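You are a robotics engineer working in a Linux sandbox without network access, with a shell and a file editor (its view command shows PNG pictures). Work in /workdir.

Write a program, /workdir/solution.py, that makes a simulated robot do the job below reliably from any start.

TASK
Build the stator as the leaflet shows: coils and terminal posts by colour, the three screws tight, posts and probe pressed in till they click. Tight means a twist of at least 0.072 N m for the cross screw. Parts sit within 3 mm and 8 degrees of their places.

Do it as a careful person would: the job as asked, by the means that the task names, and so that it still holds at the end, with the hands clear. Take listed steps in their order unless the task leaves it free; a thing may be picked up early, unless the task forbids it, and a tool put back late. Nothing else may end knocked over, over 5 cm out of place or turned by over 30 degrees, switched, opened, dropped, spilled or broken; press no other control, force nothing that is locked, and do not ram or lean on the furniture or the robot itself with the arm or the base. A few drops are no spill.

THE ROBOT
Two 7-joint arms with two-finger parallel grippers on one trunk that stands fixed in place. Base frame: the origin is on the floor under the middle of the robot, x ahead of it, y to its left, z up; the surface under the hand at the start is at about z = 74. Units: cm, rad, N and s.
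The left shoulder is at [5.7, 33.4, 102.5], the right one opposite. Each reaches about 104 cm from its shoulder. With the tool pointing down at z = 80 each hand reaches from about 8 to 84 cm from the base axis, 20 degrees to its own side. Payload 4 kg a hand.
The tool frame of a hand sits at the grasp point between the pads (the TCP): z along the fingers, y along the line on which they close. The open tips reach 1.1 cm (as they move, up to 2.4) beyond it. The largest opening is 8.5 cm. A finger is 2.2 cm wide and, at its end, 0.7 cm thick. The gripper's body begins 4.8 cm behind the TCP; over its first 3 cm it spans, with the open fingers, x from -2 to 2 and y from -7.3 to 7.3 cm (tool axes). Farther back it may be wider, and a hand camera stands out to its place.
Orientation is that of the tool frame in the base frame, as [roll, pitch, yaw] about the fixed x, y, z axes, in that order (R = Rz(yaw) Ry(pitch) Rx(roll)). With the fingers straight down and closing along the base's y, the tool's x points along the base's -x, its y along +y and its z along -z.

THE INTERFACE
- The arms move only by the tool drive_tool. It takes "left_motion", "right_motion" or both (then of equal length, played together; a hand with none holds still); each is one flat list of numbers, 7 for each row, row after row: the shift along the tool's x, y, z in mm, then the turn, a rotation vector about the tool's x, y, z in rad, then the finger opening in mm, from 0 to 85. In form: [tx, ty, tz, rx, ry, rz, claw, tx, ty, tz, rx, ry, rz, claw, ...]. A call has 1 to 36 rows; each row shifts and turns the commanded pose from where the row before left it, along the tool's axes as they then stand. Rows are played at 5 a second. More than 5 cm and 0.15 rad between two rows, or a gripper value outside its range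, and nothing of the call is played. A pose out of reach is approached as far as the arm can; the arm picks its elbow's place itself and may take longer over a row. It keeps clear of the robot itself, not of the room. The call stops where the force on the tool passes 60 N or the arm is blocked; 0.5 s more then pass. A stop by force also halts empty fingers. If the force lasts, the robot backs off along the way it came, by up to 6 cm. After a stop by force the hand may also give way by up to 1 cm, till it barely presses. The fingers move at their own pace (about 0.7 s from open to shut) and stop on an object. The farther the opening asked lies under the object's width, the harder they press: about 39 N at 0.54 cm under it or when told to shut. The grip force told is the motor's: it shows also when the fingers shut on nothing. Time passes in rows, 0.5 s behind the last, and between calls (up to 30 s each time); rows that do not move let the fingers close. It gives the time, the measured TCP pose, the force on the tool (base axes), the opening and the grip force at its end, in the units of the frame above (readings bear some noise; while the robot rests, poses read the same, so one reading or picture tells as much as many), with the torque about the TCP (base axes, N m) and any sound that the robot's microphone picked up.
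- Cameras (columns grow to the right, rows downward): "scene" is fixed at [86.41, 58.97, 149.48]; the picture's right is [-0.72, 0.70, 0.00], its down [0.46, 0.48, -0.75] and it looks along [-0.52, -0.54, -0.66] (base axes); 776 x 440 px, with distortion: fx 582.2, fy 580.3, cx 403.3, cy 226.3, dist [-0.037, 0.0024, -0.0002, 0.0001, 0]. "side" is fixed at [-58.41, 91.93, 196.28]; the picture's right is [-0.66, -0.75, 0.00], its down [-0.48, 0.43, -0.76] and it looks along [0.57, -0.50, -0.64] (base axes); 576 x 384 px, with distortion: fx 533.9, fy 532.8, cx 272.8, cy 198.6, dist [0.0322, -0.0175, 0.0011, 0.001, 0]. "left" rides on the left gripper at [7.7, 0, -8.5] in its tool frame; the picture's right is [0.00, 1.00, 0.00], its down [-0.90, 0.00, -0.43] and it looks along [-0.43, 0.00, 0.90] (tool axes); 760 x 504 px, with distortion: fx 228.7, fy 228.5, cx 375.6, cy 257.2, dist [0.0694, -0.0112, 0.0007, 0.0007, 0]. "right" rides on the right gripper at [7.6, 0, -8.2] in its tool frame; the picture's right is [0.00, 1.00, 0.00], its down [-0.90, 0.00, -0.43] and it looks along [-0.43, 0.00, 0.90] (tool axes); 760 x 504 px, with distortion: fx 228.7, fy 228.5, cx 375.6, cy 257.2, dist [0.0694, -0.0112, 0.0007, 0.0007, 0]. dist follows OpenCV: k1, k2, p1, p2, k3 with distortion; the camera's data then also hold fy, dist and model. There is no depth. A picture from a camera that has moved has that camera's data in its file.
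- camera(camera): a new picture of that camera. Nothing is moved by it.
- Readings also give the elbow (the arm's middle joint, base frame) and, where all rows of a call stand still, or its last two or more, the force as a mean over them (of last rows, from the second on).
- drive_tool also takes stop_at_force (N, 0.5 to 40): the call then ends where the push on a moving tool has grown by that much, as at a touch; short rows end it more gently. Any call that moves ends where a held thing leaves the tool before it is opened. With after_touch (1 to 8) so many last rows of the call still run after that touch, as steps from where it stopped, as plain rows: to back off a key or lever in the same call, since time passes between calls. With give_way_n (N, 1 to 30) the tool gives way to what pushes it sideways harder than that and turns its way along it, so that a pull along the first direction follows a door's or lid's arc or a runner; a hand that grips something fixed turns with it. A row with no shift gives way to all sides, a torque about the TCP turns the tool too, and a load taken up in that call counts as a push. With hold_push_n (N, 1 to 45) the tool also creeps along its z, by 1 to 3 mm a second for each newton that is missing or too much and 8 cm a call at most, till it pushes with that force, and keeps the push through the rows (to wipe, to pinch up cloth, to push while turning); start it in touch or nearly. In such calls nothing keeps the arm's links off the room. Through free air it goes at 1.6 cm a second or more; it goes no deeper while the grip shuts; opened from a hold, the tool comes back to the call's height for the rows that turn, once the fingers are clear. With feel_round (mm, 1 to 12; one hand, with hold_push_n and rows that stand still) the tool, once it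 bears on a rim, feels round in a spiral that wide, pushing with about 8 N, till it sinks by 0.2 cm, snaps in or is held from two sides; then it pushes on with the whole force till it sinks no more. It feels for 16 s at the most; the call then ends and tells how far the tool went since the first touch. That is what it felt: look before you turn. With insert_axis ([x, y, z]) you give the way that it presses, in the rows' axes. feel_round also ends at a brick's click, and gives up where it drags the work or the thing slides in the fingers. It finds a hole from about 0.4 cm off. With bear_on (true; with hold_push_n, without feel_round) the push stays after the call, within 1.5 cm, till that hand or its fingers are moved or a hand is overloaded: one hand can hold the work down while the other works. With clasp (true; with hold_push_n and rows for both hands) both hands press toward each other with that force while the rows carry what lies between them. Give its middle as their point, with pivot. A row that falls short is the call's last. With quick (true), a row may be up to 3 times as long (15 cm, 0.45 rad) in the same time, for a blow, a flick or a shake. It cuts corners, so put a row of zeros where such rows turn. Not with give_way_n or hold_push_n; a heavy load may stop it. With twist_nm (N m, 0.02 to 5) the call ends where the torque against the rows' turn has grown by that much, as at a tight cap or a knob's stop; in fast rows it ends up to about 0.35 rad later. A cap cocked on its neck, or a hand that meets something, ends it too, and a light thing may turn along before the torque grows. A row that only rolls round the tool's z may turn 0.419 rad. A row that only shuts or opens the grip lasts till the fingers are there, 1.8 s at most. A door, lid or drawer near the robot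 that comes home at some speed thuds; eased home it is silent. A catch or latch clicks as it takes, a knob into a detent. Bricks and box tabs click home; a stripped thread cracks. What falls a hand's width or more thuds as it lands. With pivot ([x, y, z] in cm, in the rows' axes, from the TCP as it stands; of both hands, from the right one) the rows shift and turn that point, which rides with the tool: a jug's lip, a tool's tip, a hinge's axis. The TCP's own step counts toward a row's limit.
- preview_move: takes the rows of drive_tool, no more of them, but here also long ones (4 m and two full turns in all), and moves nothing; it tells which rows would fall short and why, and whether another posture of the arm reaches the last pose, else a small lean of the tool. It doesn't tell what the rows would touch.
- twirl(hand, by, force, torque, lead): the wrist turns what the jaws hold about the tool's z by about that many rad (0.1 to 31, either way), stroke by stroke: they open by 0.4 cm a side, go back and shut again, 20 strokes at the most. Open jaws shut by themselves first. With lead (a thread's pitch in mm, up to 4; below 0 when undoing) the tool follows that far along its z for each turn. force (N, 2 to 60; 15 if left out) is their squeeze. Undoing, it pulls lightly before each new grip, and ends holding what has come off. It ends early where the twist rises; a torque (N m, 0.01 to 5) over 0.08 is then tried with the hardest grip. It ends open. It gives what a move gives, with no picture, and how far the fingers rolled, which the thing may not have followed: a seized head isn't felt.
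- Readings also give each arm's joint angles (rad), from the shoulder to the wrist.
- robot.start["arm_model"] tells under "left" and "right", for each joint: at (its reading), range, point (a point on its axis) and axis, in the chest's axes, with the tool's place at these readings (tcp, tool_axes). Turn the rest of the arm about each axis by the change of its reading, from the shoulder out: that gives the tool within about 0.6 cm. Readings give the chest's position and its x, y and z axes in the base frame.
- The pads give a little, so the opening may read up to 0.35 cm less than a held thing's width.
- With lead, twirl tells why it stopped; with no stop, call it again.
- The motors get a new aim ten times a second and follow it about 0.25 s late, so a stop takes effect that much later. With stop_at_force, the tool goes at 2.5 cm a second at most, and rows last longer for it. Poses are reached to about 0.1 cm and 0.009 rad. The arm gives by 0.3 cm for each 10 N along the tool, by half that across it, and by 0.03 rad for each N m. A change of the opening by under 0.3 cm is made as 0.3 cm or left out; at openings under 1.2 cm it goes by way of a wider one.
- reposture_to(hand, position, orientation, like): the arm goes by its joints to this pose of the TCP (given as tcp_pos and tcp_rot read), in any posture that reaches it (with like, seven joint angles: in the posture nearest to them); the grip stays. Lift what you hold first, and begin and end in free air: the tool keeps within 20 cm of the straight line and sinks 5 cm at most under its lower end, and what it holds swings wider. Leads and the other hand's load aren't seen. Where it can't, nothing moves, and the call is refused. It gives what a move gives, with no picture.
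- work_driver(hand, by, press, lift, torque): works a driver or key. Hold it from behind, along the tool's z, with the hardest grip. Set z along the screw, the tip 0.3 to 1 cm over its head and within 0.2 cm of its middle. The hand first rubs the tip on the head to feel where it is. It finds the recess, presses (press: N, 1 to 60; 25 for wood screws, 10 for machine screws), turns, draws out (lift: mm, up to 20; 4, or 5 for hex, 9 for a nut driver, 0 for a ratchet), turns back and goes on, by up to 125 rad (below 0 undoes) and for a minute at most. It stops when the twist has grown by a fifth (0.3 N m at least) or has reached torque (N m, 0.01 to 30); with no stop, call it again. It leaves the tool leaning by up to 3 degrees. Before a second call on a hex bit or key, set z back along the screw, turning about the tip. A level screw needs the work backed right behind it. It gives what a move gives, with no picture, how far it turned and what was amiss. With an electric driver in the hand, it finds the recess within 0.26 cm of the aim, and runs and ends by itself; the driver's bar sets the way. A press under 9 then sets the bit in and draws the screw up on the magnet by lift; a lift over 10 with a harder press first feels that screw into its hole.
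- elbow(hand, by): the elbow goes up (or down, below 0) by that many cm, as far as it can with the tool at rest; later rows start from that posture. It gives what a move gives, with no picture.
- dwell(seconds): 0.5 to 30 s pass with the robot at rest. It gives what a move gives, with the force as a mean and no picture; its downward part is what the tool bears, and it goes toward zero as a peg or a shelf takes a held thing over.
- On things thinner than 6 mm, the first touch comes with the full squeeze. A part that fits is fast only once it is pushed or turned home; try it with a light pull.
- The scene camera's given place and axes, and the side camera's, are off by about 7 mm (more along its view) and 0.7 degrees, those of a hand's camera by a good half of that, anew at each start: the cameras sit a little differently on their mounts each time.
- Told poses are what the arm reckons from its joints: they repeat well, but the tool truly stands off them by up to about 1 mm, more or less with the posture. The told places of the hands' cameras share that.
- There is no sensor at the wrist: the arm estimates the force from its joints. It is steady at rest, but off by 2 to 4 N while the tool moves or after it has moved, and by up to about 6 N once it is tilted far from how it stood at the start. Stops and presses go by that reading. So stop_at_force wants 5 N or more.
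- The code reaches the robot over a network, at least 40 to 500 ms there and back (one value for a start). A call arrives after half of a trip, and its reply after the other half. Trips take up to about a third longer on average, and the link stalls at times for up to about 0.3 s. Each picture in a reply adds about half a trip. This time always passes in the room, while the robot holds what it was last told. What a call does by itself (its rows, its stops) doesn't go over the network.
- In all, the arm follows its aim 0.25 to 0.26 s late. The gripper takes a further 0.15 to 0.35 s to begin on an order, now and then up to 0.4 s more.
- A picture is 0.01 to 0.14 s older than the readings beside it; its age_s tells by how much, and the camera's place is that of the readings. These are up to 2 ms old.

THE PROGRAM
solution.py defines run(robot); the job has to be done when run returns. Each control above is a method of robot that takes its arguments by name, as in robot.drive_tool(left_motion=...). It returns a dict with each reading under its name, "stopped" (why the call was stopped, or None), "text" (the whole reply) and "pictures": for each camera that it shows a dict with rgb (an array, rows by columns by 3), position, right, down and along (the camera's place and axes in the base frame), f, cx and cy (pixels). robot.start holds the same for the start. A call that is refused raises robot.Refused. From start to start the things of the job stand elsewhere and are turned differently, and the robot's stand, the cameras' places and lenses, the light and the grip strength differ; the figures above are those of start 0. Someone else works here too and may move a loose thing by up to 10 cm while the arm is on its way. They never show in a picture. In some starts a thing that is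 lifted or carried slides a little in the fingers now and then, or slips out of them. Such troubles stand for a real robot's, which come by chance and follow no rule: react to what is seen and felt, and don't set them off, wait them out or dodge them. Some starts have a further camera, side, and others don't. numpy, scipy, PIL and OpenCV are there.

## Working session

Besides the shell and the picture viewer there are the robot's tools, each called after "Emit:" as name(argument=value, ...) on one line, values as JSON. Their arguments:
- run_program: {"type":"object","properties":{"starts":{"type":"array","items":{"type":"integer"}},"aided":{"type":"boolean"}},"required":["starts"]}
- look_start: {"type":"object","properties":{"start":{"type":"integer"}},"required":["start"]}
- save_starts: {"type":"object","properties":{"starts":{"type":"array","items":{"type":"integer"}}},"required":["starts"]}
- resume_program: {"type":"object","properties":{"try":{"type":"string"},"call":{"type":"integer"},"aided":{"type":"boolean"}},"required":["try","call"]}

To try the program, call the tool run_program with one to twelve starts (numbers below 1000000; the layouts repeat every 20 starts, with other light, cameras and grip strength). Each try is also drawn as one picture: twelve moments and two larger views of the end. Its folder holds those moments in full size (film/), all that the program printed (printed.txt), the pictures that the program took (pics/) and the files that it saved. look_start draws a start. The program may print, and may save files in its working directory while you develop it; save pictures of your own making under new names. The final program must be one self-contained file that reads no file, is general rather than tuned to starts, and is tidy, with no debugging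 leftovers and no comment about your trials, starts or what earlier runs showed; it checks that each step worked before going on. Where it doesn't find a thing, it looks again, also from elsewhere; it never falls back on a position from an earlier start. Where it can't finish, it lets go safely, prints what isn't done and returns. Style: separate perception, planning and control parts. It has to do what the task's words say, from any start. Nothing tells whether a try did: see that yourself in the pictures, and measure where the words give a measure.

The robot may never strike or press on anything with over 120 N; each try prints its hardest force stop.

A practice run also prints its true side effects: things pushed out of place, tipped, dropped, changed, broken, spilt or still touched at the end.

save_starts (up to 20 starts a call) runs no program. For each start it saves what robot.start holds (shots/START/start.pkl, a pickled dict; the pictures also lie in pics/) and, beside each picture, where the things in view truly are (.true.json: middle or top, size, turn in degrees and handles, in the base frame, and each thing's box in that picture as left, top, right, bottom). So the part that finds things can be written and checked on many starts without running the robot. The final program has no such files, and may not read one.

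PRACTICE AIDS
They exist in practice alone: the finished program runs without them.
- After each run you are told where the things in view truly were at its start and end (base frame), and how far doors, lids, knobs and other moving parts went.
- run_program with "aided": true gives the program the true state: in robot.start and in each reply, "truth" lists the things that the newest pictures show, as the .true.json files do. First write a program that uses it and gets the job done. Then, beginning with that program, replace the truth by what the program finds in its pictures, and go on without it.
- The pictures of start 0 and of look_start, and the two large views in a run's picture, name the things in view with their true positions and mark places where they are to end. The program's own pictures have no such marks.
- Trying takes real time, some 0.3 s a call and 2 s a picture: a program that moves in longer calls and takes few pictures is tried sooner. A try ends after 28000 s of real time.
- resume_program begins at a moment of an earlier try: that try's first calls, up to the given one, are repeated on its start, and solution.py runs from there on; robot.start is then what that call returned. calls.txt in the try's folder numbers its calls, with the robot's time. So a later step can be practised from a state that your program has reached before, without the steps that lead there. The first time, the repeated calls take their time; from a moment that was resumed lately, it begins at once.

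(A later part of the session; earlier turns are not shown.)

```bash
cd /workdir && cat src/44_handler.py
```

```text
class Handler:
    """Takes things up, passes them from hand to hand and sets them down."""

    def __init__(self, lookout):
        self.lookout, self.mover, self.rig, self.scene = lookout, lookout.mover, lookout.rig, lookout.scene
        self.homes, self.meeting = {}, None

    def plan_transfer(self, things, goals, into=None):
        """The best way to bring one of some things to one of some goals, by either arm, or None."""
        plans = []
        for arm, thing in itertools.product(self.rig.arms, things):
            planner, shoulder = self.mover.planner(arm, thing), arm.kinematics.shoulder
            picks = (plan_picks(arm, planner, thing, any_grasps(thing, shoulder))
                     or plan_picks(arm, planner, thing, end_grasps(thing, shoulder)))
            plans.append(plan_placing(picks[:12], self.mover.planner(arm, into or thing), goals))
        return self.mover.handiest(plans)

    def spare_poses(self, thing, rest):
        """Poses for a thing on free bench, where both arms reach well and have room."""
        spots = self.scene.free_spots(4)
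        reach = np.max([distance(spots, arm.kinematics.shoulder) for arm in self.rig.arms], 0)
        costs = (3 * ramp(np.abs(reach - 52), 6, 30) + ramp(room_from(self.scene.solids(), spots + 4 * UP), 14, 3)
                 + 0.5 * self.scene.risk(spots + HOVER * UP) + 0.01 * distance(spots, thing.middle))
        poses = np.array([upright(*spot, yaw) @ rest for spot in spots[np.argsort(costs)[::3]]
                          for yaw in np.arange(6) * np.pi / 3])
        return poses[self.scene.has_room(thing.kind, poses)][:30]

    def pick(self, plan):
        """Takes a thing up. Gives False, with the hand empty, if it isn't as planned or isn't gripped."""
        arm, thing, grasp = plan.arm, plan.thing, plan.grasp
        planned = thing.pose @ grasp.tool
        arm.grip(grasp.opening)
        self.mover.send(arm, raised(planned, HOVER), plan.first)
        if not self.lookout.confirm(arm.look(), thing):
            note("NOT THERE", thing.kind.name, thing.middle)
            return False
        if grasp.lengthwise and apart(planned, thing.pose @ grasp.tool)[1] > np.pi / 2:
            thing.pose = about(thing.middle, turn(z=np.pi)) @ thing.pose
        tool = thing.pose @ grasp.tool
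        length, angle = apart(planned, tool)
        note("pick", thing.kind.name, arm.name, thing.middle, round(thing.score, 2), np.round([length, angle, grasp.width, grasp.cost], 2), len(thing.tried))
        as_planned = length < 2 and angle < 0.3 and plan_picks(arm, self.mover.planner(arm, thing), thing, [grasp])
        thing.tried += (tool,)
        if not as_planned:
            return False
        self.homes.setdefault(thing.kind, thing.pose)
        if not self.take(arm, thing, grasp):
            return False
        self.scene.take_out(thing)
        arm.rise(CARRY)
        return True

    def take(self, arm, thing, grasp):
        """Goes down to a thing from above it and grips it, or else goes up again. Tells which."""
        tool = thing.pose @ grasp.tool
        arm.glide(raised(tool, HOVER - 1))
        if grasp.low:
            arm.glide(tool @ shift(z=-4.5), 1.5)
            height = arm.touch(tool, 0.8, -0.7, -tool[:3, 2])
            if grasp.sidle and height < 0.35:
                way = unit(tool[:3, 0] * [1, 1, 0]) * np.sign(apply(inverse(grasp.tool), thing.kind.middle)[0])
                arm.glide(shift(*grasp.sidle * way) @ arm.pose, 0.1, stop_at_force=6)
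        else:
            if not arm.glide(tool, 1.0, stop_at_force=9)["stopped"]:
                arm.settle(tool)
            height = arm.pose[2, 3] - tool[2, 3]
        offset = (inverse(tool) @ arm.pose)[:3, 3] * [1, 0, not grasp.low]
        gripped = height < 0.35 and arm.close_on(grasp)
        note("gripped", gripped, round(height, 2), arm.gap, arm.force)
        if not gripped:
            arm.grip(grasp.opening)
            arm.glide(tool @ shift(z=-4.5), 1.5)
            arm.glide(raised(tool, HOVER))
            return False
        arm.load = Thing(thing.kind, shift(*-offset) @ inverse(grasp.tool))
        return True

    @staticmethod
    def let_go(arm, play):
        arm.load = None
        arm.grip(arm.gap + play)

    def put_down(self, arm, poses):
        """Sets the load down on the bench in the best of some poses. Tells whether any is in reach."""
        tools = [arm.tool_for(pose) for pose in poses]
        stance = tools and plan_stance(arm, self.mover.planner(arm), tools, arm.gap + 1, CARRY)
        if not stance or not np.isfinite(stance.cost):
            return False
        self.mover.go_over(stance, CARRY)
        height = arm.touch(stance.tool, 1.2, -0.6)
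        note("put down", round(height, 2), arm.held.middle)
        if height > 2.2:
            arm.rise(HOVER - height)
            raise Setback(f"something is in the way of the {arm.load.kind.name}")
        thing, by_head = Thing(arm.load.kind, stance.tool @ arm.load.pose, views=4), arm.holds_head
        self.let_go(arm, 1.1)
        arm.glide(arm.pose @ shift(z=-3), 1.5)
        arm.glide(raised(stance.tool, HOVER))
        if by_head or height > 0.9:
            self.lookout.follow(thing)
        else:
            self.scene.things.append(thing)
        return True

    def set_aside(self, arm):
        """Lays the load down on free bench."""
        if arm.load.kind is SCREWDRIVER and arm.holds_head:
            arm = self.pass_back(arm)
        for rest in restings(arm.load.kind, arm.holds_head):
            if self.put_down(arm, self.spare_poses(arm.held, rest)):
                return
        raise Setback(f"there is no room for the {arm.load.kind.name}")

    def shed(self, arm):
        """Lowers the load as it is held, if possible over free bench, and lets go. Gives the thing."""
        spots = self.scene.free_spots(5)
        with contextlib.suppress(Refusal):
            self.mover.skim(arm, spots[np.argsort(distance(spots, arm.held.middle))[:60:5]])
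        arm.glide(raised(arm.pose, self.scene.bench - arm.pose[2, 3]), 0.5, stop_at_force=6)
        thing = arm.held
        self.let_go(arm, 1.5)
        arm.rise(HOVER)
        return thing

    def move(self, thing, poses):
        """Tries to move a thing to one of some poses on the bench. Tells whether a way for that is known."""
        plan = self.plan_transfer([thing], poses)
        if plan and self.pick(plan) and not self.put_down(plan.arm, poses):
            self.set_aside(plan.arm)
        return plan is not None

    def restage(self, things):
        """Moves one of some things to where both hands can get at it, standing a coil up if that can be done."""
        def moved(thing):
            rests = restings(thing.kind, thing.kind.peg and thing.stands)
            return any(self.move(thing, self.spare_poses(thing, rest)) for rest in rests)

        if not any(moved(thing) for thing in things):
            thing = things[self.lookout.inspections % len(things)]
            if self.lookout.inspect(thing) and not moved(thing):
                thing.tried = ()
                if not (thing.kind.peg and thing.stands):
                    self.drag(thing)

    def drag(self, thing):
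        """Draws a thing that can't be gripped where it lies into the open, with shut fingertips on top of it."""
        balls = place_balls(thing.pose, thing.kind.balls)[0]
        tops = balls[:, :3] + balls[:, 3:] * UP
        top, others = tops[tops[:, 2] > tops[:, 2].max() - 0.1].mean(0), self.scene.solids(thing)
        ways = circle(3.0, 36, 0)
        room = sum(np.minimum(room_from(others, balls[:, :3] + part * ways[:, None]).min(1), 5) for part in (0.4, 1))
        way = ways[np.argmax(room - 0.3 * self.scene.risk(top + ways) - 0.02 * np.linalg.norm(top + ways, axis=1))]
        stances = (self.mover.handiest(plan_poke(arm, self.mover.planner(arm, thing), top + part * way,
                                                 fingertip(0) * UP, 0, 4, np.arctan2(way[1], way[0]))
                                       for arm in self.rig.arms) for part in (0, 0.15, 0.25))
        stance = next(filter(None, stances), None)
        self.mover.go_over(stance, 4)
        arm = stance.arm
        arm.grip(0)
        height = arm.touch(stance.tool, 1.5, self.scene.bench - top[2] - 0.3)
        if top[2] + height < self.scene.bench + 0.25:
            self.scene.marks.append(replace(thing))
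        else:
            arm.glide(shift(*way - 0.1 * UP) @ arm.pose, 1.0)
        note("dragged", thing.kind.name, thing.middle, round(height, 2), way, arm.pose[:3, 3] - stance.tool[:3, 3], arm.force)
        arm.rise(HOVER)
        self.lookout.inspect(thing)

    def free_hands(self):
        """Draws the hands up out of whatever they were at, and empties them."""
        for arm in self.rig.arms:
            if arm.pose[2, 2] < -0.5 and arm.pose[2, 3] < 103:
                arm.rise(4)
        for arm in self.rig.arms:
            if arm.load:
                self.set_aside(arm)

    def take_by_head(self, kind, holds):
        """Gets a peg into a hand by one of some (arm, head grasp), and gives that arm.

        A lying peg is stood up by the other hand; one that lies awkwardly is first laid elsewhere.
        """
        if not holds:
            raise Setback(f"no hand reaches the place for the {kind.name}")
        bearable = min(head.cost for _, head in holds) + 3
        for _ in range(8):
            things = self.lookout.find_head(kind)
            options = [(pick, head) for thing in things for arm, head in holds
                       for pick in self.plan_first_grip(thing, arm, head)[:1]]
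            plan, head = min(options, key=lambda option: option[0].cost, default=(None, None))
            if not plan or plan.cost > bearable:
                self.restage(things)
                bearable = np.inf
            elif self.pick(plan):
                return plan.arm if plan.thing.stands else self.pass_on(plan.arm, head)
        raise Setback(f"the {kind.name} couldn't be picked up")

    def plan_first_grip(self, thing, arm, head):
        """The picks by which a peg can come into a head grasp of an arm."""
        if thing.stands:
            return plan_picks(arm, self.mover.planner(arm, thing), thing, spun(head))
        grasps = [replace(grasp, cost=grasp.cost + head.cost)
                  for grasp in waist_grasps(thing, arm.other.kinematics.shoulder)]
        return plan_picks(arm.other, self.mover.planner(arm.other, thing), thing, grasps)

    def meeting_spots(self):
        """Places in the air, each with its risk."""
        spots = np.array([(x, y, self.scene.bench + z) for x in (36, 44, 51, 58, 64) for y in (-22, -11, 0, 11, 22)
                          for z in (9, 13.5, 16.5, 21)])
        return np.c_[spots, self.scene.risk(spots)]

    def pass_on(self, giver, head):
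        """Stands a peg up and lets the other hand take it by the head. Gives that arm."""
        taker, kind = giver.other, giver.load.kind
        waist = Grasp(inverse(giver.load.pose), giver.gap, giver.gap + 1.4, slack=0.1)
        meeting = self.meeting = plan_meeting(giver, self.mover.planner(giver), taker, self.mover.planner(taker),
                                              kind, waist, head, self.meeting_spots())
        if not meeting:
            raise Setback("the hands find no place to meet")
        self.mover.go_over(meeting.level, 0)
        taker.grip(head.opening)
        self.mover.travel(taker, raised(meeting.above.tool, HOVER), meeting.above.posture)
        self.hand_over(giver, taker, head, giver.held.pose @ inverse(meeting.pose) @ meeting.above.tool)
        return taker

    def pass_back(self, giver):
        """Undoes the last handover, though the peg may have slid since. Gives the arm that then holds it."""
        taker, meeting = giver.other, self.meeting
        tool = giver.tool_for(meeting.pose)
        tool = raised(tool, max(meeting.above.tool[2, 3] - tool[2, 3], 0))
        self.mover.send(giver, tool, meeting.above.posture)
        giver.settle(tool)
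        taker.grip(meeting.waist.opening)
        waiting = meeting.level.tool @ shift(z=-BACK_OFF)
        self.mover.travel(taker, waiting, taker.kinematics.solve(waiting, meeting.level.posture)[0][0])
        self.hand_over(giver, taker, meeting.waist, meeting.level.tool)
        return taker

    def hand_over(self, giver, taker, grasp, tool):
        """The taker, which waits short of a tool pose, goes there and takes the giver's load by a grasp."""
        waiting = taker.pose
        taker.glide(tool @ shift(z=-BACK_OFF), 1.5)
        met = taker.glide(tool, 0.6, stop_at_force=7)["stopped"]
        if not met:
            taker.settle(tool)
        pose = inverse(taker.pose) @ giver.held.pose
        if apart(taker.pose, tool)[0] > 0.35 or not taker.close_on(grasp):
            note("HANDOVER FAILED", met, taker.gap)
            taker.grip(grasp.opening)
            taker.glide(waiting, 1.5)
            raise Setback("the handover failed")
        note("taker gap", taker.gap, bool(met), taker.force, giver.force)
        pose[1, 3] = 0
        back_off = HOVER if giver.holds_head else BACK_OFF
        taker.load = Thing(giver.load.kind, pose)
        self.let_go(giver, 1.2)
        giver.glide(giver.pose @ shift(z=-back_off), 1.5)
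```

```bash
cd /workdir && cat src/50_job.py; cat dev/build.py; cat dev/t76.py
```

```text
# ======================================================================================
# The job
# ======================================================================================

TRIES, PATIENCE = 8, 1500.0
PRESS_FORCES = (20, 28, 36, 45)
TIGHT, THREAD_TURN, THREAD_LENGTH = 0.15, 38.0, 0.5


def nudge(count):
    """Nothing at the first try, then small shifts to all sides."""
    return shift(*polar(0.13 * min(count, 1), 2.4 * count))


class Job:
    """The leaflet's steps. Each can be begun anew after a setback."""

    def __init__(self, robot):
        self.rig, self.scene = Rig(robot), Scene()
        self.mover = Mover(self.rig, self.scene)
        self.lookout = Lookout(self.mover)
        self.handler = Handler(self.lookout)
        self.pegs, self.clicks_before, self.turned = {}, {}, Counter()

    def steps(self):
        steps = [("finding the parts", self.lookout.survey)]
        steps += [(f"{colour} coils", partial(self.fit_coils, colour)) for colour in POCKETS]
        steps.append(("ring", self.fit_ring))
        steps += [(f"screw {k}", partial(self.fit_screw, hole)) for k, hole in enumerate(SCREW_HOLES, 1)]
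        steps += [(f"tightening screw {k}", partial(self.tighten, hole)) for k, hole in enumerate(SCREW_HOLES, 1)]
        steps.append(("laying the screwdriver down", self.lay_driver_down))
        steps += [(hole.kind.name, partial(self.fit_till_click, hole)) for hole in CLICK_HOLES]
        return steps + [("putting the screwdriver back", self.put_back_driver)]

    def attempt(self, name, work):
        """Tells whether a step gets done within its tries. Things are sought for as long as patience lasts."""
        self.lookout.deadline = self.rig.clock + PATIENCE
        for _ in range(TRIES):
            try:
                work()
                return True
            except Setback as setback:
                print(f"{name}: {setback}")
                note("SETBACK", name, setback)
                self.recover(setback)
                if isinstance(setback, Missing):
                    break
        return False

    def recover(self, setback):
        """Empties the hands and looks at what may have changed."""
        lost = None
        for count in range(5):
            lost = setback.thing if isinstance(setback, Lost) else lost
            try:
                for arm in self.rig.arms:
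                    if arm.load and count > 1:
                        lost = self.handler.shed(arm)
                self.handler.free_hands()
                if lost:
                    self.lookout.follow(lost)
                if self.scene.loose(HOUSING):
                    self.lookout.review_housing()
                return
            except Setback as another:
                note("SETBACK in recovery", another)
                setback = another

    def finish(self):
        """Lets go of what is still held, low over the bench if there's no better way, and clears the hands."""
        for arm in self.rig.arms:
            with contextlib.suppress(Setback):
                if arm.load:
                    self.handler.shed(arm)
        for arm in self.rig.arms:
            with contextlib.suppress(Setback):
                self.mover.park(arm)

    # ---- Coils and ring ----

    def fit_coils(self, colour):
        seats = [upright(0, 0, COIL_SEAT, angle) for angle in POCKETS[colour]]
        while self.scene.wanted(COILS[colour]):
            free = [seat for seat in seats if not any(np.allclose(seat, part.pose) for part in self.scene.fitted)]
            self.set_in(COILS[colour], free, self.lower_coil)

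    def fit_ring(self):
        if self.scene.wanted(RING):
            self.set_in(RING, [shift(z=PILLAR_TOP)], self.lower_ring)

    def bring(self, kind, seats):
        """Holds a part above one of its seats. One that has toppled or is out of the way is set up anew first."""
        for _ in range(8):
            things, housing = self.lookout.find(kind), self.scene.housing
            goals = [housing.pose @ seat for seat in seats]
            plan = self.handler.plan_transfer([thing for thing in things if thing.stands], goals, housing)
            if not plan:
                self.handler.restage(things)
            elif self.handler.pick(plan):
                self.mover.send(plan.arm, raised(plan.arm.tool_for(goals[plan.goal]), HOVER), plan.last)
                return plan
        raise Setback(f"the {kind.name} couldn't be picked up")

    def set_in(self, kind, seats, lower):
        """Lowers a part into a seat and sees that it lies there, even if it fell; else it is lifted and tried again."""
        plan = self.bring(kind, seats)
        arm, seat = plan.arm, seats[plan.goal]
        for count in range(7):
            above = raised(arm.tool_for(self.scene.housing.pose @ seat), HOVER)
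            with contextlib.suppress(Lost):
                self.lookout.check_housing(self.lookout.check_load(arm))
                if lower(arm, self.scene.housing.pose @ seat @ nudge(count)):
                    self.handler.let_go(arm, 0.5)
            if not arm.load:
                arm.rise(above[2, 3] - arm.pose[2, 3])
                found = self.lookout.check_seat(arm, kind, seat)
                self.scene.fitted.append(Thing(kind, seat))
                if found is None:
                    return
                grasp = replace(plan.grasp, opening=plan.grasp.width + 0.8)
                arm.grip(grasp.opening)
                self.mover.send(arm, raised(found @ grasp.tool, HOVER))
                if not self.handler.take(arm, Thing(kind, found), grasp):
                    raise Setback(f"the {kind.name} sits badly and can't be gripped")
                self.scene.fitted.pop()
            arm.rise(above[2, 3] - arm.pose[2, 3])
        raise Setback(f"the {kind.name} won't go into its place")

    @staticmethod
    def lower_coil(arm, pose):
        """Tells whether it gets into its pocket. A fingertip may meet the next coil; then it falls the last bit."""
        entry, tool = arm.tool_for(pose @ shift(x=-0.1)), arm.tool_for(pose @ shift(x=0.03))
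        arm.glide(raised(entry, HOVER - 1))
        arm.settle(raised(entry, HOVER - 1))
        arm.glide(raised(entry, 1.75), 0.5, stop_at_force=8)
        note("entered", (arm.pose - entry)[:3, 3], arm.force)
        if arm.pose[2, 3] - tool[2, 3] > 2.05:
            return False
        arm.glide(raised(tool, 1.7), 0.3, stop_at_force=8)
        arm.glide(raised(tool, -0.3), 0.3, stop_at_force=7)
        note("lowered", (arm.pose - tool)[:3, 3], arm.force)
        return True

    @staticmethod
    def lower_ring(arm, pose):
        """Tells whether it gets down over the coils' pins."""
        height = arm.touch(arm.tool_for(pose), 1.5, -0.3)
        note("lowered", (arm.pose - arm.tool_for(pose))[:3, 3], arm.force)
        return height < 0.5

    # ---- Screws, posts and probe ----

    def insert(self, hole):
        """Stands a peg in its hole. One that slips away right above may have fallen in."""
        peg, holds = hole.kind.peg, []
        hover = max(hole.depth, peg.length - peg.neck) + 2
        for arm, lean in itertools.product(self.rig.arms, rad([0, 8, -8, 16, -16])):
            head = head_grasp(peg, lean)
            tools = [self.scene.seat(hole) @ grasp.tool for grasp in spun(head)]
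            cost = head.cost + plan_stance(arm, self.mover.planner(arm), tools, head.width + 0.6, hover).cost
            holds += [(arm, replace(head, cost=cost))] if np.isfinite(cost) else []
        arm = self.handler.take_by_head(hole.kind, holds)
        tools = [self.scene.seat(hole) @ grasp.tool for grasp in spun(Grasp(inverse(arm.load.pose), 0, 0), 24)]
        stance = plan_stance(arm, self.mover.planner(arm), tools, arm.gap + 0.6, hover)
        self.clicks_before[hole] = self.rig.clicks
        try:
            self.mover.go_over(stance, hover)
            self.find_hole(arm, hole, hover)
            self.handler.let_go(arm, 0.6)
        except Lost as lost:
            if distance(lost.thing.middle, self.scene.seat(hole)[:3, 3]) > 4:
                raise
        self.pegs[hole] = Thing(hole.kind, inverse(self.scene.housing.pose) @ self.scene.seat(hole))
        self.scene.fitted.append(self.pegs[hole])
        arm.rise(max(stance.tool[2, 3] + hover - arm.pose[2, 3], 0))

    def find_hole(self, arm, hole, hover):
        for count in range(2):
            self.lookout.check_housing(arm.look().behind(arm.held.solids))
            note_truth(self.rig, arm.held)
            seat = self.scene.seat(hole) @ nudge(count)
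            tool = arm.tool_for(along(UP, seat[:3, 3], arm.held.pose[:3, 0]))
            if self.lower_peg(arm, tool, hole.depth):
                return
            arm.rise(tool[2, 3] + hover - arm.pose[2, 3])
        raise Setback(f"the {hole.kind.name} won't go into its hole")

    @staticmethod
    def lower_peg(arm, tool, depth):
        """Feels it into its hole, and tells whether it comes to bear deep in there."""
        height = arm.touch(tool, depth + 0.6, -0.8)
        note("inserted", (arm.pose - tool)[:3, 3], arm.force)
        if height < -0.7:
            return False
        hemmed_in = "held from two sides" in (arm.push(8, 3, feel_round=4)["stopped"] or "")
        note("felt", (arm.pose - tool)[:3, 3], arm.force)
        highest, play = (depth - 0.15, 0.65) if hemmed_in else (depth / 2, 0.35)
        return -0.7 < arm.pose[2, 3] - tool[2, 3] < highest and distance(arm.pose[:3, 3], tool[:3, 3]) < play

    def finger_on(self, hole):
        """Sets shut fingertips on the head of a peg, which is first put into its hole. Gives the arm."""
        if hole not in self.pegs:
            self.insert(hole)
        top, proud = apply(self.scene.seat(hole), hole.kind.peg.length * UP), 0.15
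        stance = self.mover.handiest(plan_poke(arm, self.mover.planner(arm), top + proud * UP, fingertip(0) * UP, 0,
                                               hole.depth + 2) for arm in self.rig.arms)
        self.mover.go_over(stance, hole.depth + 2)
        stance.arm.grip(0)
        height = stance.arm.touch(stance.tool, hole.depth + 0.3, -0.9) + proud
        note("head at", hole.kind.name, round(height, 2), stance.arm.force, round(stance.cost, 2))
        if height < -0.55:
            self.scene.fitted.remove(self.pegs.pop(hole))
            raise Lost(Thing(hole.kind, self.scene.seat(hole)))
        return stance.arm

    def fit_screw(self, hole):
        self.finger_on(hole).rise(3)

    def fit_till_click(self, hole):
        arm = self.finger_on(hole)
        for force in PRESS_FORCES:
            if self.rig.clicks == self.clicks_before[hole]:
                arm.push(force, 12, give_way_n=2)
                note("pushed", force, arm.pose[:3, 3], arm.force)
        arm.rise(3)
        if self.rig.clicks == self.clicks_before[hole]:
            raise Setback(f"the {hole.kind.name} didn't click")

    # ---- The screwdriver ----

    def head_of(self, hole):
        """The top of a screw, as far as it has been driven."""
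        sunk = THREAD_LENGTH * min(self.turned[hole] / THREAD_TURN, 1)
        return apply(self.scene.housing.pose, hole.tip + (PILLAR_TOP + SCREW.length - sunk) * UP)

    def take_driver(self, holes):
        """Gets the driver into the hand that can hold it most upright over some screws."""
        head, holds = head_grasp(DRIVER, 0), []
        for arm in self.rig.arms:
            cost = max(plan_poke(arm, self.mover.planner(arm), self.head_of(hole), inverse(head.tool)[:3, 3],
                                 head.width, 2.5).cost for hole in holes)
            holds += [(arm, replace(head, cost=cost))] if np.isfinite(cost) else []
        return self.handler.take_by_head(SCREWDRIVER, holds)

    def gauge_driver(self, arm):
        """Finds the driver's tip over free bench, and sets the driver straight where it has tipped in the grip."""
        def costs(spots):
            return distance(spots, arm.pose[:3, 3]) + 18 * self.scene.risk(spots + DRIVER.length / 2 * UP)

        for spot in self.mover.over_bare_bench(arm, arm.load.pose[:3, 3], costs):
            for straighten in (False, True):
                if not self.find_tip(arm, spot, straighten):
                    break
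                if abs(arm.load.pose[0, 3]) < 0.8:
                    return
        raise Setback("the screwdriver doesn't sit straight in the hand")

    @staticmethod
    def find_tip(arm, spot, straighten=False):
        """Finds the tip's depth by touch and its offset by sight. While it rests, the hand can move over it."""
        height = arm.touch(shift(*spot - arm.held.pose[:3, 3]) @ arm.pose, 1.5, -1.5)
        arm.load.pose = shift(z=height) @ arm.load.pose
        if straighten:
            goal = arm.pose @ shift(x=arm.load.pose[0, 3])
            arm.drive([arm.pose] * 2 + between(arm.pose, goal, 8) + [goal] * 2, hold_push_n=8)
            arm.load.pose = shift(z=arm.load.pose[2, 3]) @ frame(DOWN)
        arm.rise(3)
        found = bit_in_view(arm.look(), arm.load.pose)
        note("bit", round(height, 2), round(found.share, 2), found.pose[:3, 3], arm.gap)
        if found.share > 0.65:
            arm.load.pose = found.pose
        return found.share > 0.65 and abs(height) < 1.3

    def set_driver_on(self, arm, hole):
        """Holds the driver's tip just over a screw's head. Tells whether the way there was free."""
        tip = arm.load.pose[:3, 3]
        stance = plan_poke(arm, self.mover.planner(arm), self.head_of(hole), tip, arm.gap, 2.5)
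        self.mover.go_over(stance, 2.5)
        self.lookout.check_housing(arm.look().behind(arm.held.solids))
        tool = shift(*(self.head_of(hole) + 0.6 * UP - apply(stance.tool, tip))) @ stance.tool
        if arm.glide(tool, 1.0, stop_at_force=9)["stopped"]:
            arm.rise(2)
            return False
        arm.settle(tool)
        note("aim", arm.held.pose[:3, 3], "lean", round(np.degrees(angle_between(arm.pose[:3, 2], -UP)), 1), arm.joints)
        note_truth(self.rig, Thing(SCREWS, self.scene.seat(hole)))
        return True

    def drive_screw(self, arm, hole):
        """Tells whether the screw has twice in a row resisted the twist."""
        resisted = 0
        for _ in range(8):
            reply = self.rig.call("work_driver", hand=arm.name, by=60, press=10, lift=4, torque=TIGHT)
            self.turned[hole] += reply.get("turned") or 0
            resisted = resisted + 1 if "twist" in (reply["stopped"] or "") else 0
            if resisted == 2 or reply["stopped"] and not resisted:
                break
        arm.rise(2)
        return resisted == 2

    def driver_hand(self):
        """The arm that holds the driver ready for work, or None."""
        return next((arm for arm in self.rig.arms if arm.load and arm.load.kind is SCREWDRIVER and arm.holds_head),
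                    None)

    def tighten(self, hole):
        """A screw that resists before it has been run down is tried a second time, with the driver set on anew."""
        if not self.driver_hand():
            self.handler.free_hands()
            self.take_driver(SCREW_HOLES[SCREW_HOLES.index(hole):])
        arm, proofs = self.driver_hand(), 0
        for count in range(12):
            if count % 2 == 0:
                self.gauge_driver(arm)
            if self.set_driver_on(arm, hole) and self.drive_screw(arm, hole):
                proofs += 1
                if proofs == 2 or self.turned[hole] > 0.6 * THREAD_TURN:
                    return
        raise Setback("the screw doesn't get tight")

    def driver_places(self):
        """Where the driver lay, and right beside that."""
        return [shift(*way) @ self.handler.homes[SCREWDRIVER] for way in [0 * UP, *circle(1.0, 4, 0)]]

    def lay_driver_down(self):
        if self.driver_hand():
            self.handler.put_down(self.handler.pass_back(self.driver_hand()), self.driver_places())
        self.handler.free_hands()

    def put_back_driver(self):
        home = Thing(SCREWDRIVER, self.handler.homes[SCREWDRIVER])
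        for _ in range(6):
            driver = self.lookout.find(SCREWDRIVER)[0]
            if not self.lookout.inspect(driver):
                continue
            angle = angle_between(driver.pose[:3, 2], home.pose[:3, 2])
            note("driver home", round(distance(driver.middle, home.middle), 2), round(angle, 2))
            if distance(driver.middle, home.middle) < 3.5 and angle < 0.35:
                return
            if not self.handler.move(driver, self.driver_places()):
                self.handler.restage([driver])
        raise Setback("the screwdriver isn't back in its place")


def run(robot):
    job = Job(robot)
    steps = job.steps()
    steps = restore(job, steps)
    while steps and job.attempt(*steps[0]):
        steps.pop(0)
        checkpoint(job, steps)
    job.finish()
    print("Not done: " + ", ".join(name for name, _ in steps) if steps else "The stator is built.")
"""build.py dev [extra.py ...] [cp=runs/X/cp_N.pkl] | final: writes solution.py"""
import sys,glob,base64,zlib
mode=sys.argv[1]
files=sorted(glob.glob('/workdir/src/*.py'))
if mode=='dev': files+=['/workdir/dev/hooks.py']+[a for a in sys.argv[2:] if a.endswith('.py')]
text=''.join(open(f).read() for f in files)
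for a in sys.argv[2:]:
    if a.startswith('cp='): text+='_STATE = %r\n'%base64.b64encode(zlib.compress(open(a[3:],'rb').read()))
compile(text,'solution.py','exec')
open('/workdir/solution.py','w').write(text)
print(len(text.splitlines()),'lines')
from t50 import *
def streaks(view,rack,thr,ch):
    local=grid(np.arange(-11.9,12,0.1),np.arange(-1.4,1.45,0.1),RACK_TOP+0.15).reshape(239,-1,3)
    spots=apply(rack,local); pix=view.project(spots)
    grey=view.sample(view.image[...,ch].copy(),pix)
    top=view.on_plane(pix,rack[2,3]+RACK_TOP)
    free=view.sees(spots,0.3)&(np.linalg.norm(spots-view.eye,axis=-1)<30)&(distance(top[...,None,:],apply(rack,RACK_HOLES)).min(-1)>0.45)&(view.shows('bench',pix)<0.3)
    if free.sum()<300: return []
    dim=np.where(free,1-grey/np.percentile(grey[free],70),0)
    n,lab=cv2.connectedComponents((cv2.GaussianBlur(dim,(0,0),1.2)>thr).astype(np.uint8))
    out=[]
    for k in range(1,n):
        pts,w=spots[lab==k],np.maximum(dim[lab==k],1e-3)
        if len(pts)<15: continue
        c=np.average(pts,0,w); val,vec=np.linalg.eigh(np.cov(pts[:,:2].T,aweights=w))
        out.append((c,np.arctan2(*vec[::-1,1]),np.sqrt(val[::-1]),w.sum()/100))
    return out
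if __name__=='__main__':
  print(grid(np.arange(2),np.arange(3),0))
  data=[]
  for d in sorted(glob.glob('/workdir/runs/049_start*')):
    sc=scene_from(d)
    for f in sorted(glob.glob(d+'/v*.pkl')):
        k=int(f[-7:-4])
        if k<9: continue
        v=saved_view(d,k); rack=sc.loose(RACK)[0].pose
        if not (np.linalg.norm(apply(rack,RACK_HOLES)-v.eye,axis=1)<30).any(): continue
        fr=settled([v],RACK,rack); 
        data.append((d,k,v,fr.pose if fr.share>.5 else rack))
  for thr,ch in ((0.06,1),(0.09,1),(0.09,2),(0.13,2)):
    T=[];F=[];miss=0
    for d,k,v,rack in data:
        bl=streaks(v,rack,thr,ch)
        ts=[t for t in v.truth if 75.2<t['centre'][2]<77.5 and 'driver' not in t['name']]
        for t in ts:
            c=np.array(t['centre'])
            if t['name']=='cross screw' and t['tilt']>45 and 14<np.linalg.norm(c-v.eye)<27 and v.sees(c[None]+circle(1.2,8,0),0.2).all():
                b=min(bl,key=lambda b:distance(b[0],c),default=None)
                if b is None or distance(b[0],c)>1: miss+=1; continue
                e=apply(turn(z=-rad(t['yaw'])),b[0]-c)
                T.append((abs(e[0]),abs(e[1]),abs(np.degrees(wrap(2*(b[1]-rad(t['yaw'])))/2)),*b[2],b[3]))
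        for b in bl:
            t=min(ts,key=lambda t:distance(t['centre'],b[0]),default=None)
            near=t and distance(t['centre'],b[0])<(1.2 if t['name']=='cross screw' and t['tilt']>45 else 3.5)
            if not near: F.append(('none',*b[2].round(2),round(b[3],2),d[-2:],k))
            elif t['name']=='cross screw' and t['tilt']<45: F.append(('stand',*b[2].round(2),round(b[3],2)))
    print(thr,ch,'n',len(T),'miss',miss); print(np.percentile(T,[0,5,50,90,100],axis=0)); print(len(F),[tuple(float(x) if isinstance(x,np.floating) else x for x in f) for f in F if f[3]>.05 and f[2]>.1][:14])
```

```bash
cd /workdir && cat dev/t77.py; cat dev/t50.py | head -40; cat dev/t70.py | head -30; cat dev/hooks.py; cat dev/exp/e20.py; cat dev/exp/e16.py; ls runs | tail -30; df -h /workdir | tail -1
```

```text
from t76 import *
rows=ld('/workdir/tmp/rackviews.pkl'); scs={}; ims=[]
def sc_of(d):
    if d not in scs: scs[d]=scene_from(d)
    return scs[d]
ly=[r for r in rows if r['t']['name']=='cross screw' and r['t']['tilt']>45 and 14<r['range']<27]
for r in [ly[i] for i in np.linspace(0,len(ly)-1,24).astype(int)]:
    v=saved_view(r['d'],r['k']); p=np.array(r['t']['centre']); uv=v.project(p); q=2.2*229/r['range']
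    rack=settled([v],RACK,sc_of(r['d']).loose(RACK)[0].pose).pose
    b=min(streaks(v,rack,.09,1),key=lambda b:distance(b[0],p))
    ims.append(overlay(v,[b[0]+polar(np.linspace(-1,1,7),b[1])],170,window=(*(uv-q),*(uv+q)),r=1.8))
mont(ims,8,'/workdir/tmp/m.png')
res={True:[],False:[]}
for r in rows:
    t=r['t']
    if t['name']=='cross screw' or r['range']<14: continue
    kind=SENSOR if 'probe' in t['name'] else TERMINALS[t['name'].split()[0]]
    v=saved_view(r['d'],r['k']); sc=sc_of(r['d']); rack=sc.loose(RACK)[0]; c=np.array(t['centre'])
    w=v.against(rack.solids); w.screens=v.screens
    f=matches(w,kind,rack.pose[2,3]+RACK_TOP,lambda s:room_from(rack.solids,s-1.5*UP)<1.5,1,0.28)
    st=[s for s in sc.in_rack(v,kind)]
    ss=[fit([v.behind(rack.solids)],kind.outline,s.pose,[.15,.15,.05,.05,.05,0]).share for s in st]
    m,ff=f[0] if f else (0,None)
    res[t['tilt']>45].append(f"{t['name'][:3]} r{r['range']:.0f} m{m:.2f} s{ff.share if ff else 0:.2f} d{distance(apply(ff.pose,kind.middle),c) if ff else 9:.1f} st{max(ss,default=0):.2f}")
for k in res: print(k,' | '.join(res[k]))
from lib import *
import lib
KINDS={k.name:k for k in [LEAFLET,*BIG_TO_SMALL]}
def scene_from(d):
    f=sorted(glob.glob(d+'/cp_*.pkl'),key=lambda f:int(f.split('cp_')[1][:-4]))
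    sc=Scene(); sc.surveyed=True
    if f:
        st=ld(f[0]); sc.things=[Thing(**{**t,'kind':KINDS[t['kind']]}) for t in st['things']]; sc.bench=st['bench']
        sc.bare=np.unpackbits(st['bare'])[:sc.bare.size].reshape(sc.bare.shape).astype(bool)
    else:
        vs=[saved_view(d,k) for k in range(1,9)]
        for k,v in enumerate(vs): w=saved_view(d,14 if k<4 else 11); v.mount=saved_view(d,next(j for j in range(15,33) if saved_view(d,j).arm==v.arm)).mount
        sc.surveyed=False; sc.find_leaflet(vs); sc.take_in(vs,BIG_TO_SMALL); sc.surveyed=True
    return sc
def run(d,ks):
    sc=scene_from(d); n=0
    for k in ks:
        try: v=saved_view(d,k)
        except: break
        if not v.truth: continue
        out=[]; n+=1
        for t in sc.sight(v,SCREWS):
            if t.pose[2,2]>-.8: continue
            c=t.middle; al=min(v.truth,key=lambda t:distance(t['centre'],c)); dd=distance(al['centre'],c)
            tag=(al['name'][-7:]+('UP' if al['name']=='cross screw' and abs(al['centre'][2]-75)<.15 else '')) if dd<3 else 'none'
            out.append(f"{tag} {t.score/.7:.2f} d{dd:.1f} r{t.range:.0f} @{c[0]:.0f},{c[1]:.0f}")
        if out: print(d[-10:],k,' | '.join(out))
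    print(n,'views')
if __name__=='__main__':
    for s in (4,3,10): run(f'/workdir/runs/039_start{s}',range(15,33))
    for s in (20,24): run(f'/workdir/runs/038_start{s}',range(15,70))
from fake import *
import sys
def job_from(n,cp):
    job=Job(FakeRobot(n%20)); st=ld(cp); sc=job.scene
    T=lambda d: d and Thing(**{**d,'kind':KINDS[d['kind']]})
    sc.things,sc.fitted=[[T(d) for d in st[k]] for k in ('things','fitted')]
    sc.bare=np.unpackbits(st['bare'])[:sc.bare.size].reshape(sc.bare.shape).astype(bool); sc.bench=st['bench']; sc.surveyed=True
    job.handler.homes={KINDS[k]:v for k,v in st['homes'].items()}
    return job
if __name__=='__main__':
    job=job_from(50,'/workdir/runs/043_start50/cp_555.pkl'); sc=job.scene
    home=job.handler.homes[SCREWDRIVER]; d=sc.loose(SCREWDRIVER)[0]
    print(home, d.pose)
    for t in sc.things: print(t.kind.name,t.middle)
    plan=job.handler.plan_transfer([d],[home]); print(plan.arm.name,plan.cost,plan.grasp)
    pl=job.mover.planner(plan.arm,d)
    for g in (2.52,3.0,3.22,3.52,4.02):
        print(g,pl.hand_room(home@plan.grasp.tool,g))


import pickle as _pickle
np.set_printoptions(precision=2, suppress=True, linewidth=200)
_count = [0, 0, 0.0]
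_log = open("log.txt", "w", buffering=1)
_hops = open("hops.txt", "w", buffering=1)
def note(*a): print(f"[{_count[1]} t={_count[2]:.0f} v{_count[0]}]", *a, file=_log)
_call = Rig.call
def _logged(self, control, **arguments):
    _before = _count[2], np.abs(getattr(self, arguments["hand"]).joints - arguments["like"]).max() if control == "reposture_to" else 0
    try:
        reply = _call(self, control, **arguments)
    except Refusal as e:
        note(f"   {control} REFUSED {str(e)[:24]}", arguments.get("hand"), np.array(arguments.get("like", [])), *[a.joints for a in self.arms])
        raise
    except Lost as e:
        _count[1] += 1; note("   LOST in", control, e.thing.kind.name, e.thing.middle, [a.gap for a in self.arms])
        raise
    _count[1] += 1; _count[2] = reply.get("clock") or _count[2]
    self.last = reply
    if control == "reposture_to":
        a = getattr(self, arguments["hand"])
        print(_count[1], round(_count[2] - _before[0], 1), round(_before[1], 2), round(np.abs(a.joints - arguments["like"]).max(), 2), a.load and a.load.kind.name, a.pose[:3, 3], file=_hops)
    extra = [l for l in reply["text"].splitlines() if l.strip() and not re.match(r"(clock|left_|right_|chest|(left|right) joints allow)", l)]
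    extra = [l for l in extra if not reply["stopped"] or reply["stopped"] not in l]
    if control != "camera" and (reply["stopped"] or extra):
        note(f"   {control}: {str(reply['stopped']).split('; the commanded')[0]} | {' '.join(extra)[:420]}")
    return reply
Rig.call = _logged
_look = Arm.look
def _saving(self):
    view = _look(self)
    _count[0] += 1
    r = self.rig.last
    pic = dict(r["pictures"][self.name])
    pic["rgb"] = cv2.imencode(".png", pic["rgb"])[1]
    hands = [(view.tool, view.gap), (self.other.pose, self.other.gap)]
    _pickle.dump(dict(pic=pic, hands=hands, error=self.mount.error.copy(), gains=self.mount.gains, truth=r.get("truth"), arm=self.name, joints=[a.joints for a in self.rig.arms], call=_count[1]), open(f"v{_count[0]:03d}.pkl", "wb"))
    return view
Arm.look = _saving
_KINDS = {k.name: k for k in [LEAFLET, *BIG_TO_SMALL]}
_STATE = None
def _plain(t): return t and {**t.__dict__, "kind": t.kind.name}
def _thing(d): return d and Thing(**{**d, "kind": _KINDS[d["kind"]]})
_HOLES = SCREW_HOLES + CLICK_HOLES
def note_truth(rig, thing):
    ts = [t for t in rig.last.get("truth") or [] if thing.kind.name.split()[-1] in t["name"] and distance(t["centre"], thing.middle) < 3]
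    if ts:
        t = min(ts, key=lambda t: np.linalg.norm(t["centre"] - thing.middle))
        note("   truth", t["name"], np.array(t["centre"]) - thing.middle, "tilt", t["tilt"])
def checkpoint(job, steps=()):
    sc, h = job.scene, job.handler
    m = h.meeting and {**h.meeting.__dict__, **{k: {**getattr(h.meeting, k).__dict__} for k in ("waist", "level", "head", "above")}}
    for k in ("level", "above") if m else (): m[k]["arm"] = m[k]["arm"].name
    state = dict(things=[_plain(t) for t in sc.things], fitted=[_plain(t) for t in sc.fitted], bare=np.packbits(sc.bare), bench=sc.bench, count=_count[:],
                 arms=[dict(error=a.mount.error, gains=a.mount.gains, readings=a.mount.readings[-8:], load=_plain(a.load), claw=a.claw) for a in job.rig.arms],
                 left=len(steps), pegs={_HOLES.index(k): sc.fitted.index(v) for k, v in job.pegs.items()}, turned={_HOLES.index(k): v for k, v in job.turned.items()},
                 homes={k.name: v for k, v in h.homes.items()}, meeting=m)
    _pickle.dump(state, open(f"cp_{_count[1]}.pkl", "wb"))
    note("CHECKPOINT next:", steps[0][0] if steps else "-")
def restore(job, steps):
    if not _STATE: return steps
    import base64, zlib
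    state = _pickle.loads(zlib.decompress(base64.b64decode(_STATE))); sc = job.scene
    sc.things, sc.fitted = [[_thing(d) for d in state[k]] for k in ("things", "fitted")]
    sc.bare = np.unpackbits(state["bare"])[:sc.bare.size].reshape(sc.bare.shape).astype(bool); sc.bench = state["bench"]; sc.surveyed = True
    _count[1:] = state["count"][1:]
    for a, d in zip(job.rig.arms, state["arms"]):
        a.mount.error, a.mount.gains, a.mount.readings, a.load, a.claw = d["error"], d["gains"], d["readings"], _thing(d["load"]), d["claw"]
    job.pegs = {_HOLES[k]: sc.fitted[v] for k, v in state.get("pegs", {}).items()}
    job.turned.update({_HOLES[k]: v for k, v in state.get("turned", {}).items()})
    job.handler.homes = {_KINDS[k]: v for k, v in state.get("homes", {}).items()}
    m = state.get("meeting")
    if m:
        for k in ("level", "above"): m[k] = Stance(**{**m[k], "arm": getattr(job.rig, m[k]["arm"])})
        job.handler.meeting = Meeting(**{**m, "waist": Grasp(**m["waist"]), "head": Grasp(**m["head"])})
    return steps[len(steps) - state.get("left", len(steps) - len(sc.fitted) - 1):]


def run(robot):
    """Lay a screw, a post and the probe on the rack and look at them."""
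    job = Job(robot)
    job.attempt(*job.steps()[0])
    checkpoint(job, job.steps()[1:])
    sc, h = job.scene, job.handler
    rng = np.random.default_rng(int(abs(robot.start["left_tcp_pos"][0]) * 1000))
    rack = sc.loose(RACK)[0]
    used = []
    for kind in (SCREWS, SCREWS, TERMINALS[rng.choice(list(TERMINALS))], SENSOR):
        try:
            things = [t for t in sc.loose(kind) if not t.stands and t.middle[2] < 75.2]
            if not things:
                continue
            poses = []
            for _ in range(30):
                x, y = rng.uniform(-11, 11), rng.uniform(-0.6, 0.6)
                p = apply(rack.pose, (x, y, RACK_TOP + 0.15))
                if all(distance(p, u) > 5.5 for u in used) and all(distance(p, t.middle) > 4 for k in BIG_TO_SMALL[7:] for t in sc.loose(k) if t.stands):
                    poses.append(upright(*p, rng.uniform(0, 6.28)) @ restings(kind, False)[0])
            for pose in poses:
                plan = h.plan_transfer(things, [pose])
                if plan:
                    break
            else:
                continue
            if h.pick(plan) and h.put_down(plan.arm, [pose]):
                used.append(sc.things.pop().middle)
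                note("LAID", kind.name, used[-1])
            h.free_hands()
        except Setback as e:
            note("EXP", e)
            with contextlib.suppress(Setback):
                h.free_hands()
    checkpoint(job, job.steps()[1:])
    for p in used:
        for depth, side, off in ((18, 0, 6), (12, 1, 0), (18, 2, 4), (10, 0, 0)):
            with contextlib.suppress(Setback):
                job.lookout.look_at(p + polar(off, rng.uniform(0, 6.28)), depth, side)
                note("VIEW", p)
    for arm in job.rig.arms:
        job.mover.park(arm)
    checkpoint(job, job.steps()[1:])

_hop, _rng = Arm.hop, []
def _dropping(self, joints, goal=None, halvings=4):
    if not _rng: _rng.append(np.random.default_rng(int(abs(self.rig.robot.start["left_tcp_pos"][0] * 1000) + self.rig.robot.start["pictures"]["left"]["f"] * 100)))
    rng = _rng[0]
    if self.load and halvings == 4 and rng.random() < 0.05:
        part = rng.uniform(0, 0.85)
        if part > 0.15: _hop(self, self.joints + part * (joints - self.joints))
        tools = self.kinematics.forward(np.linspace(self.joints, joints, 30))[2]
        way = unit(tools[1, :3, 3] - tools[0, :3, 3]) * rng.uniform(0.3, 1.5)
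        way = way * min(1, np.linalg.norm(tools[-1, :3, 3] - tools[0, :3, 3]) / 6)
        note("TEST DROP", self.load.kind.name, self.held.middle)
        self.drive([shift(*way * k) @ self.pose for k in (1, 2, 3, 4)], self.gap + 1.5)
        self.grip(self.claw)
    return _hop(self, joints, goal, halvings)
Arm.hop = _dropping
043_start48
043_start49
043_start50
043_start51
043_start52
043_start58
044_start58
045_start58
046_start58
047_start58
048_start53
048_start54
048_start55
048_start56
048_start57
048_start59
048_start60
048_start61
048_start62
048_start63
048_start64
048_start65
049_start20
049_start21
049_start24
049_start33
049_start35
049_start37
049_start38
049_start39
/dev/vda        252G   11G   71G  14% /
```

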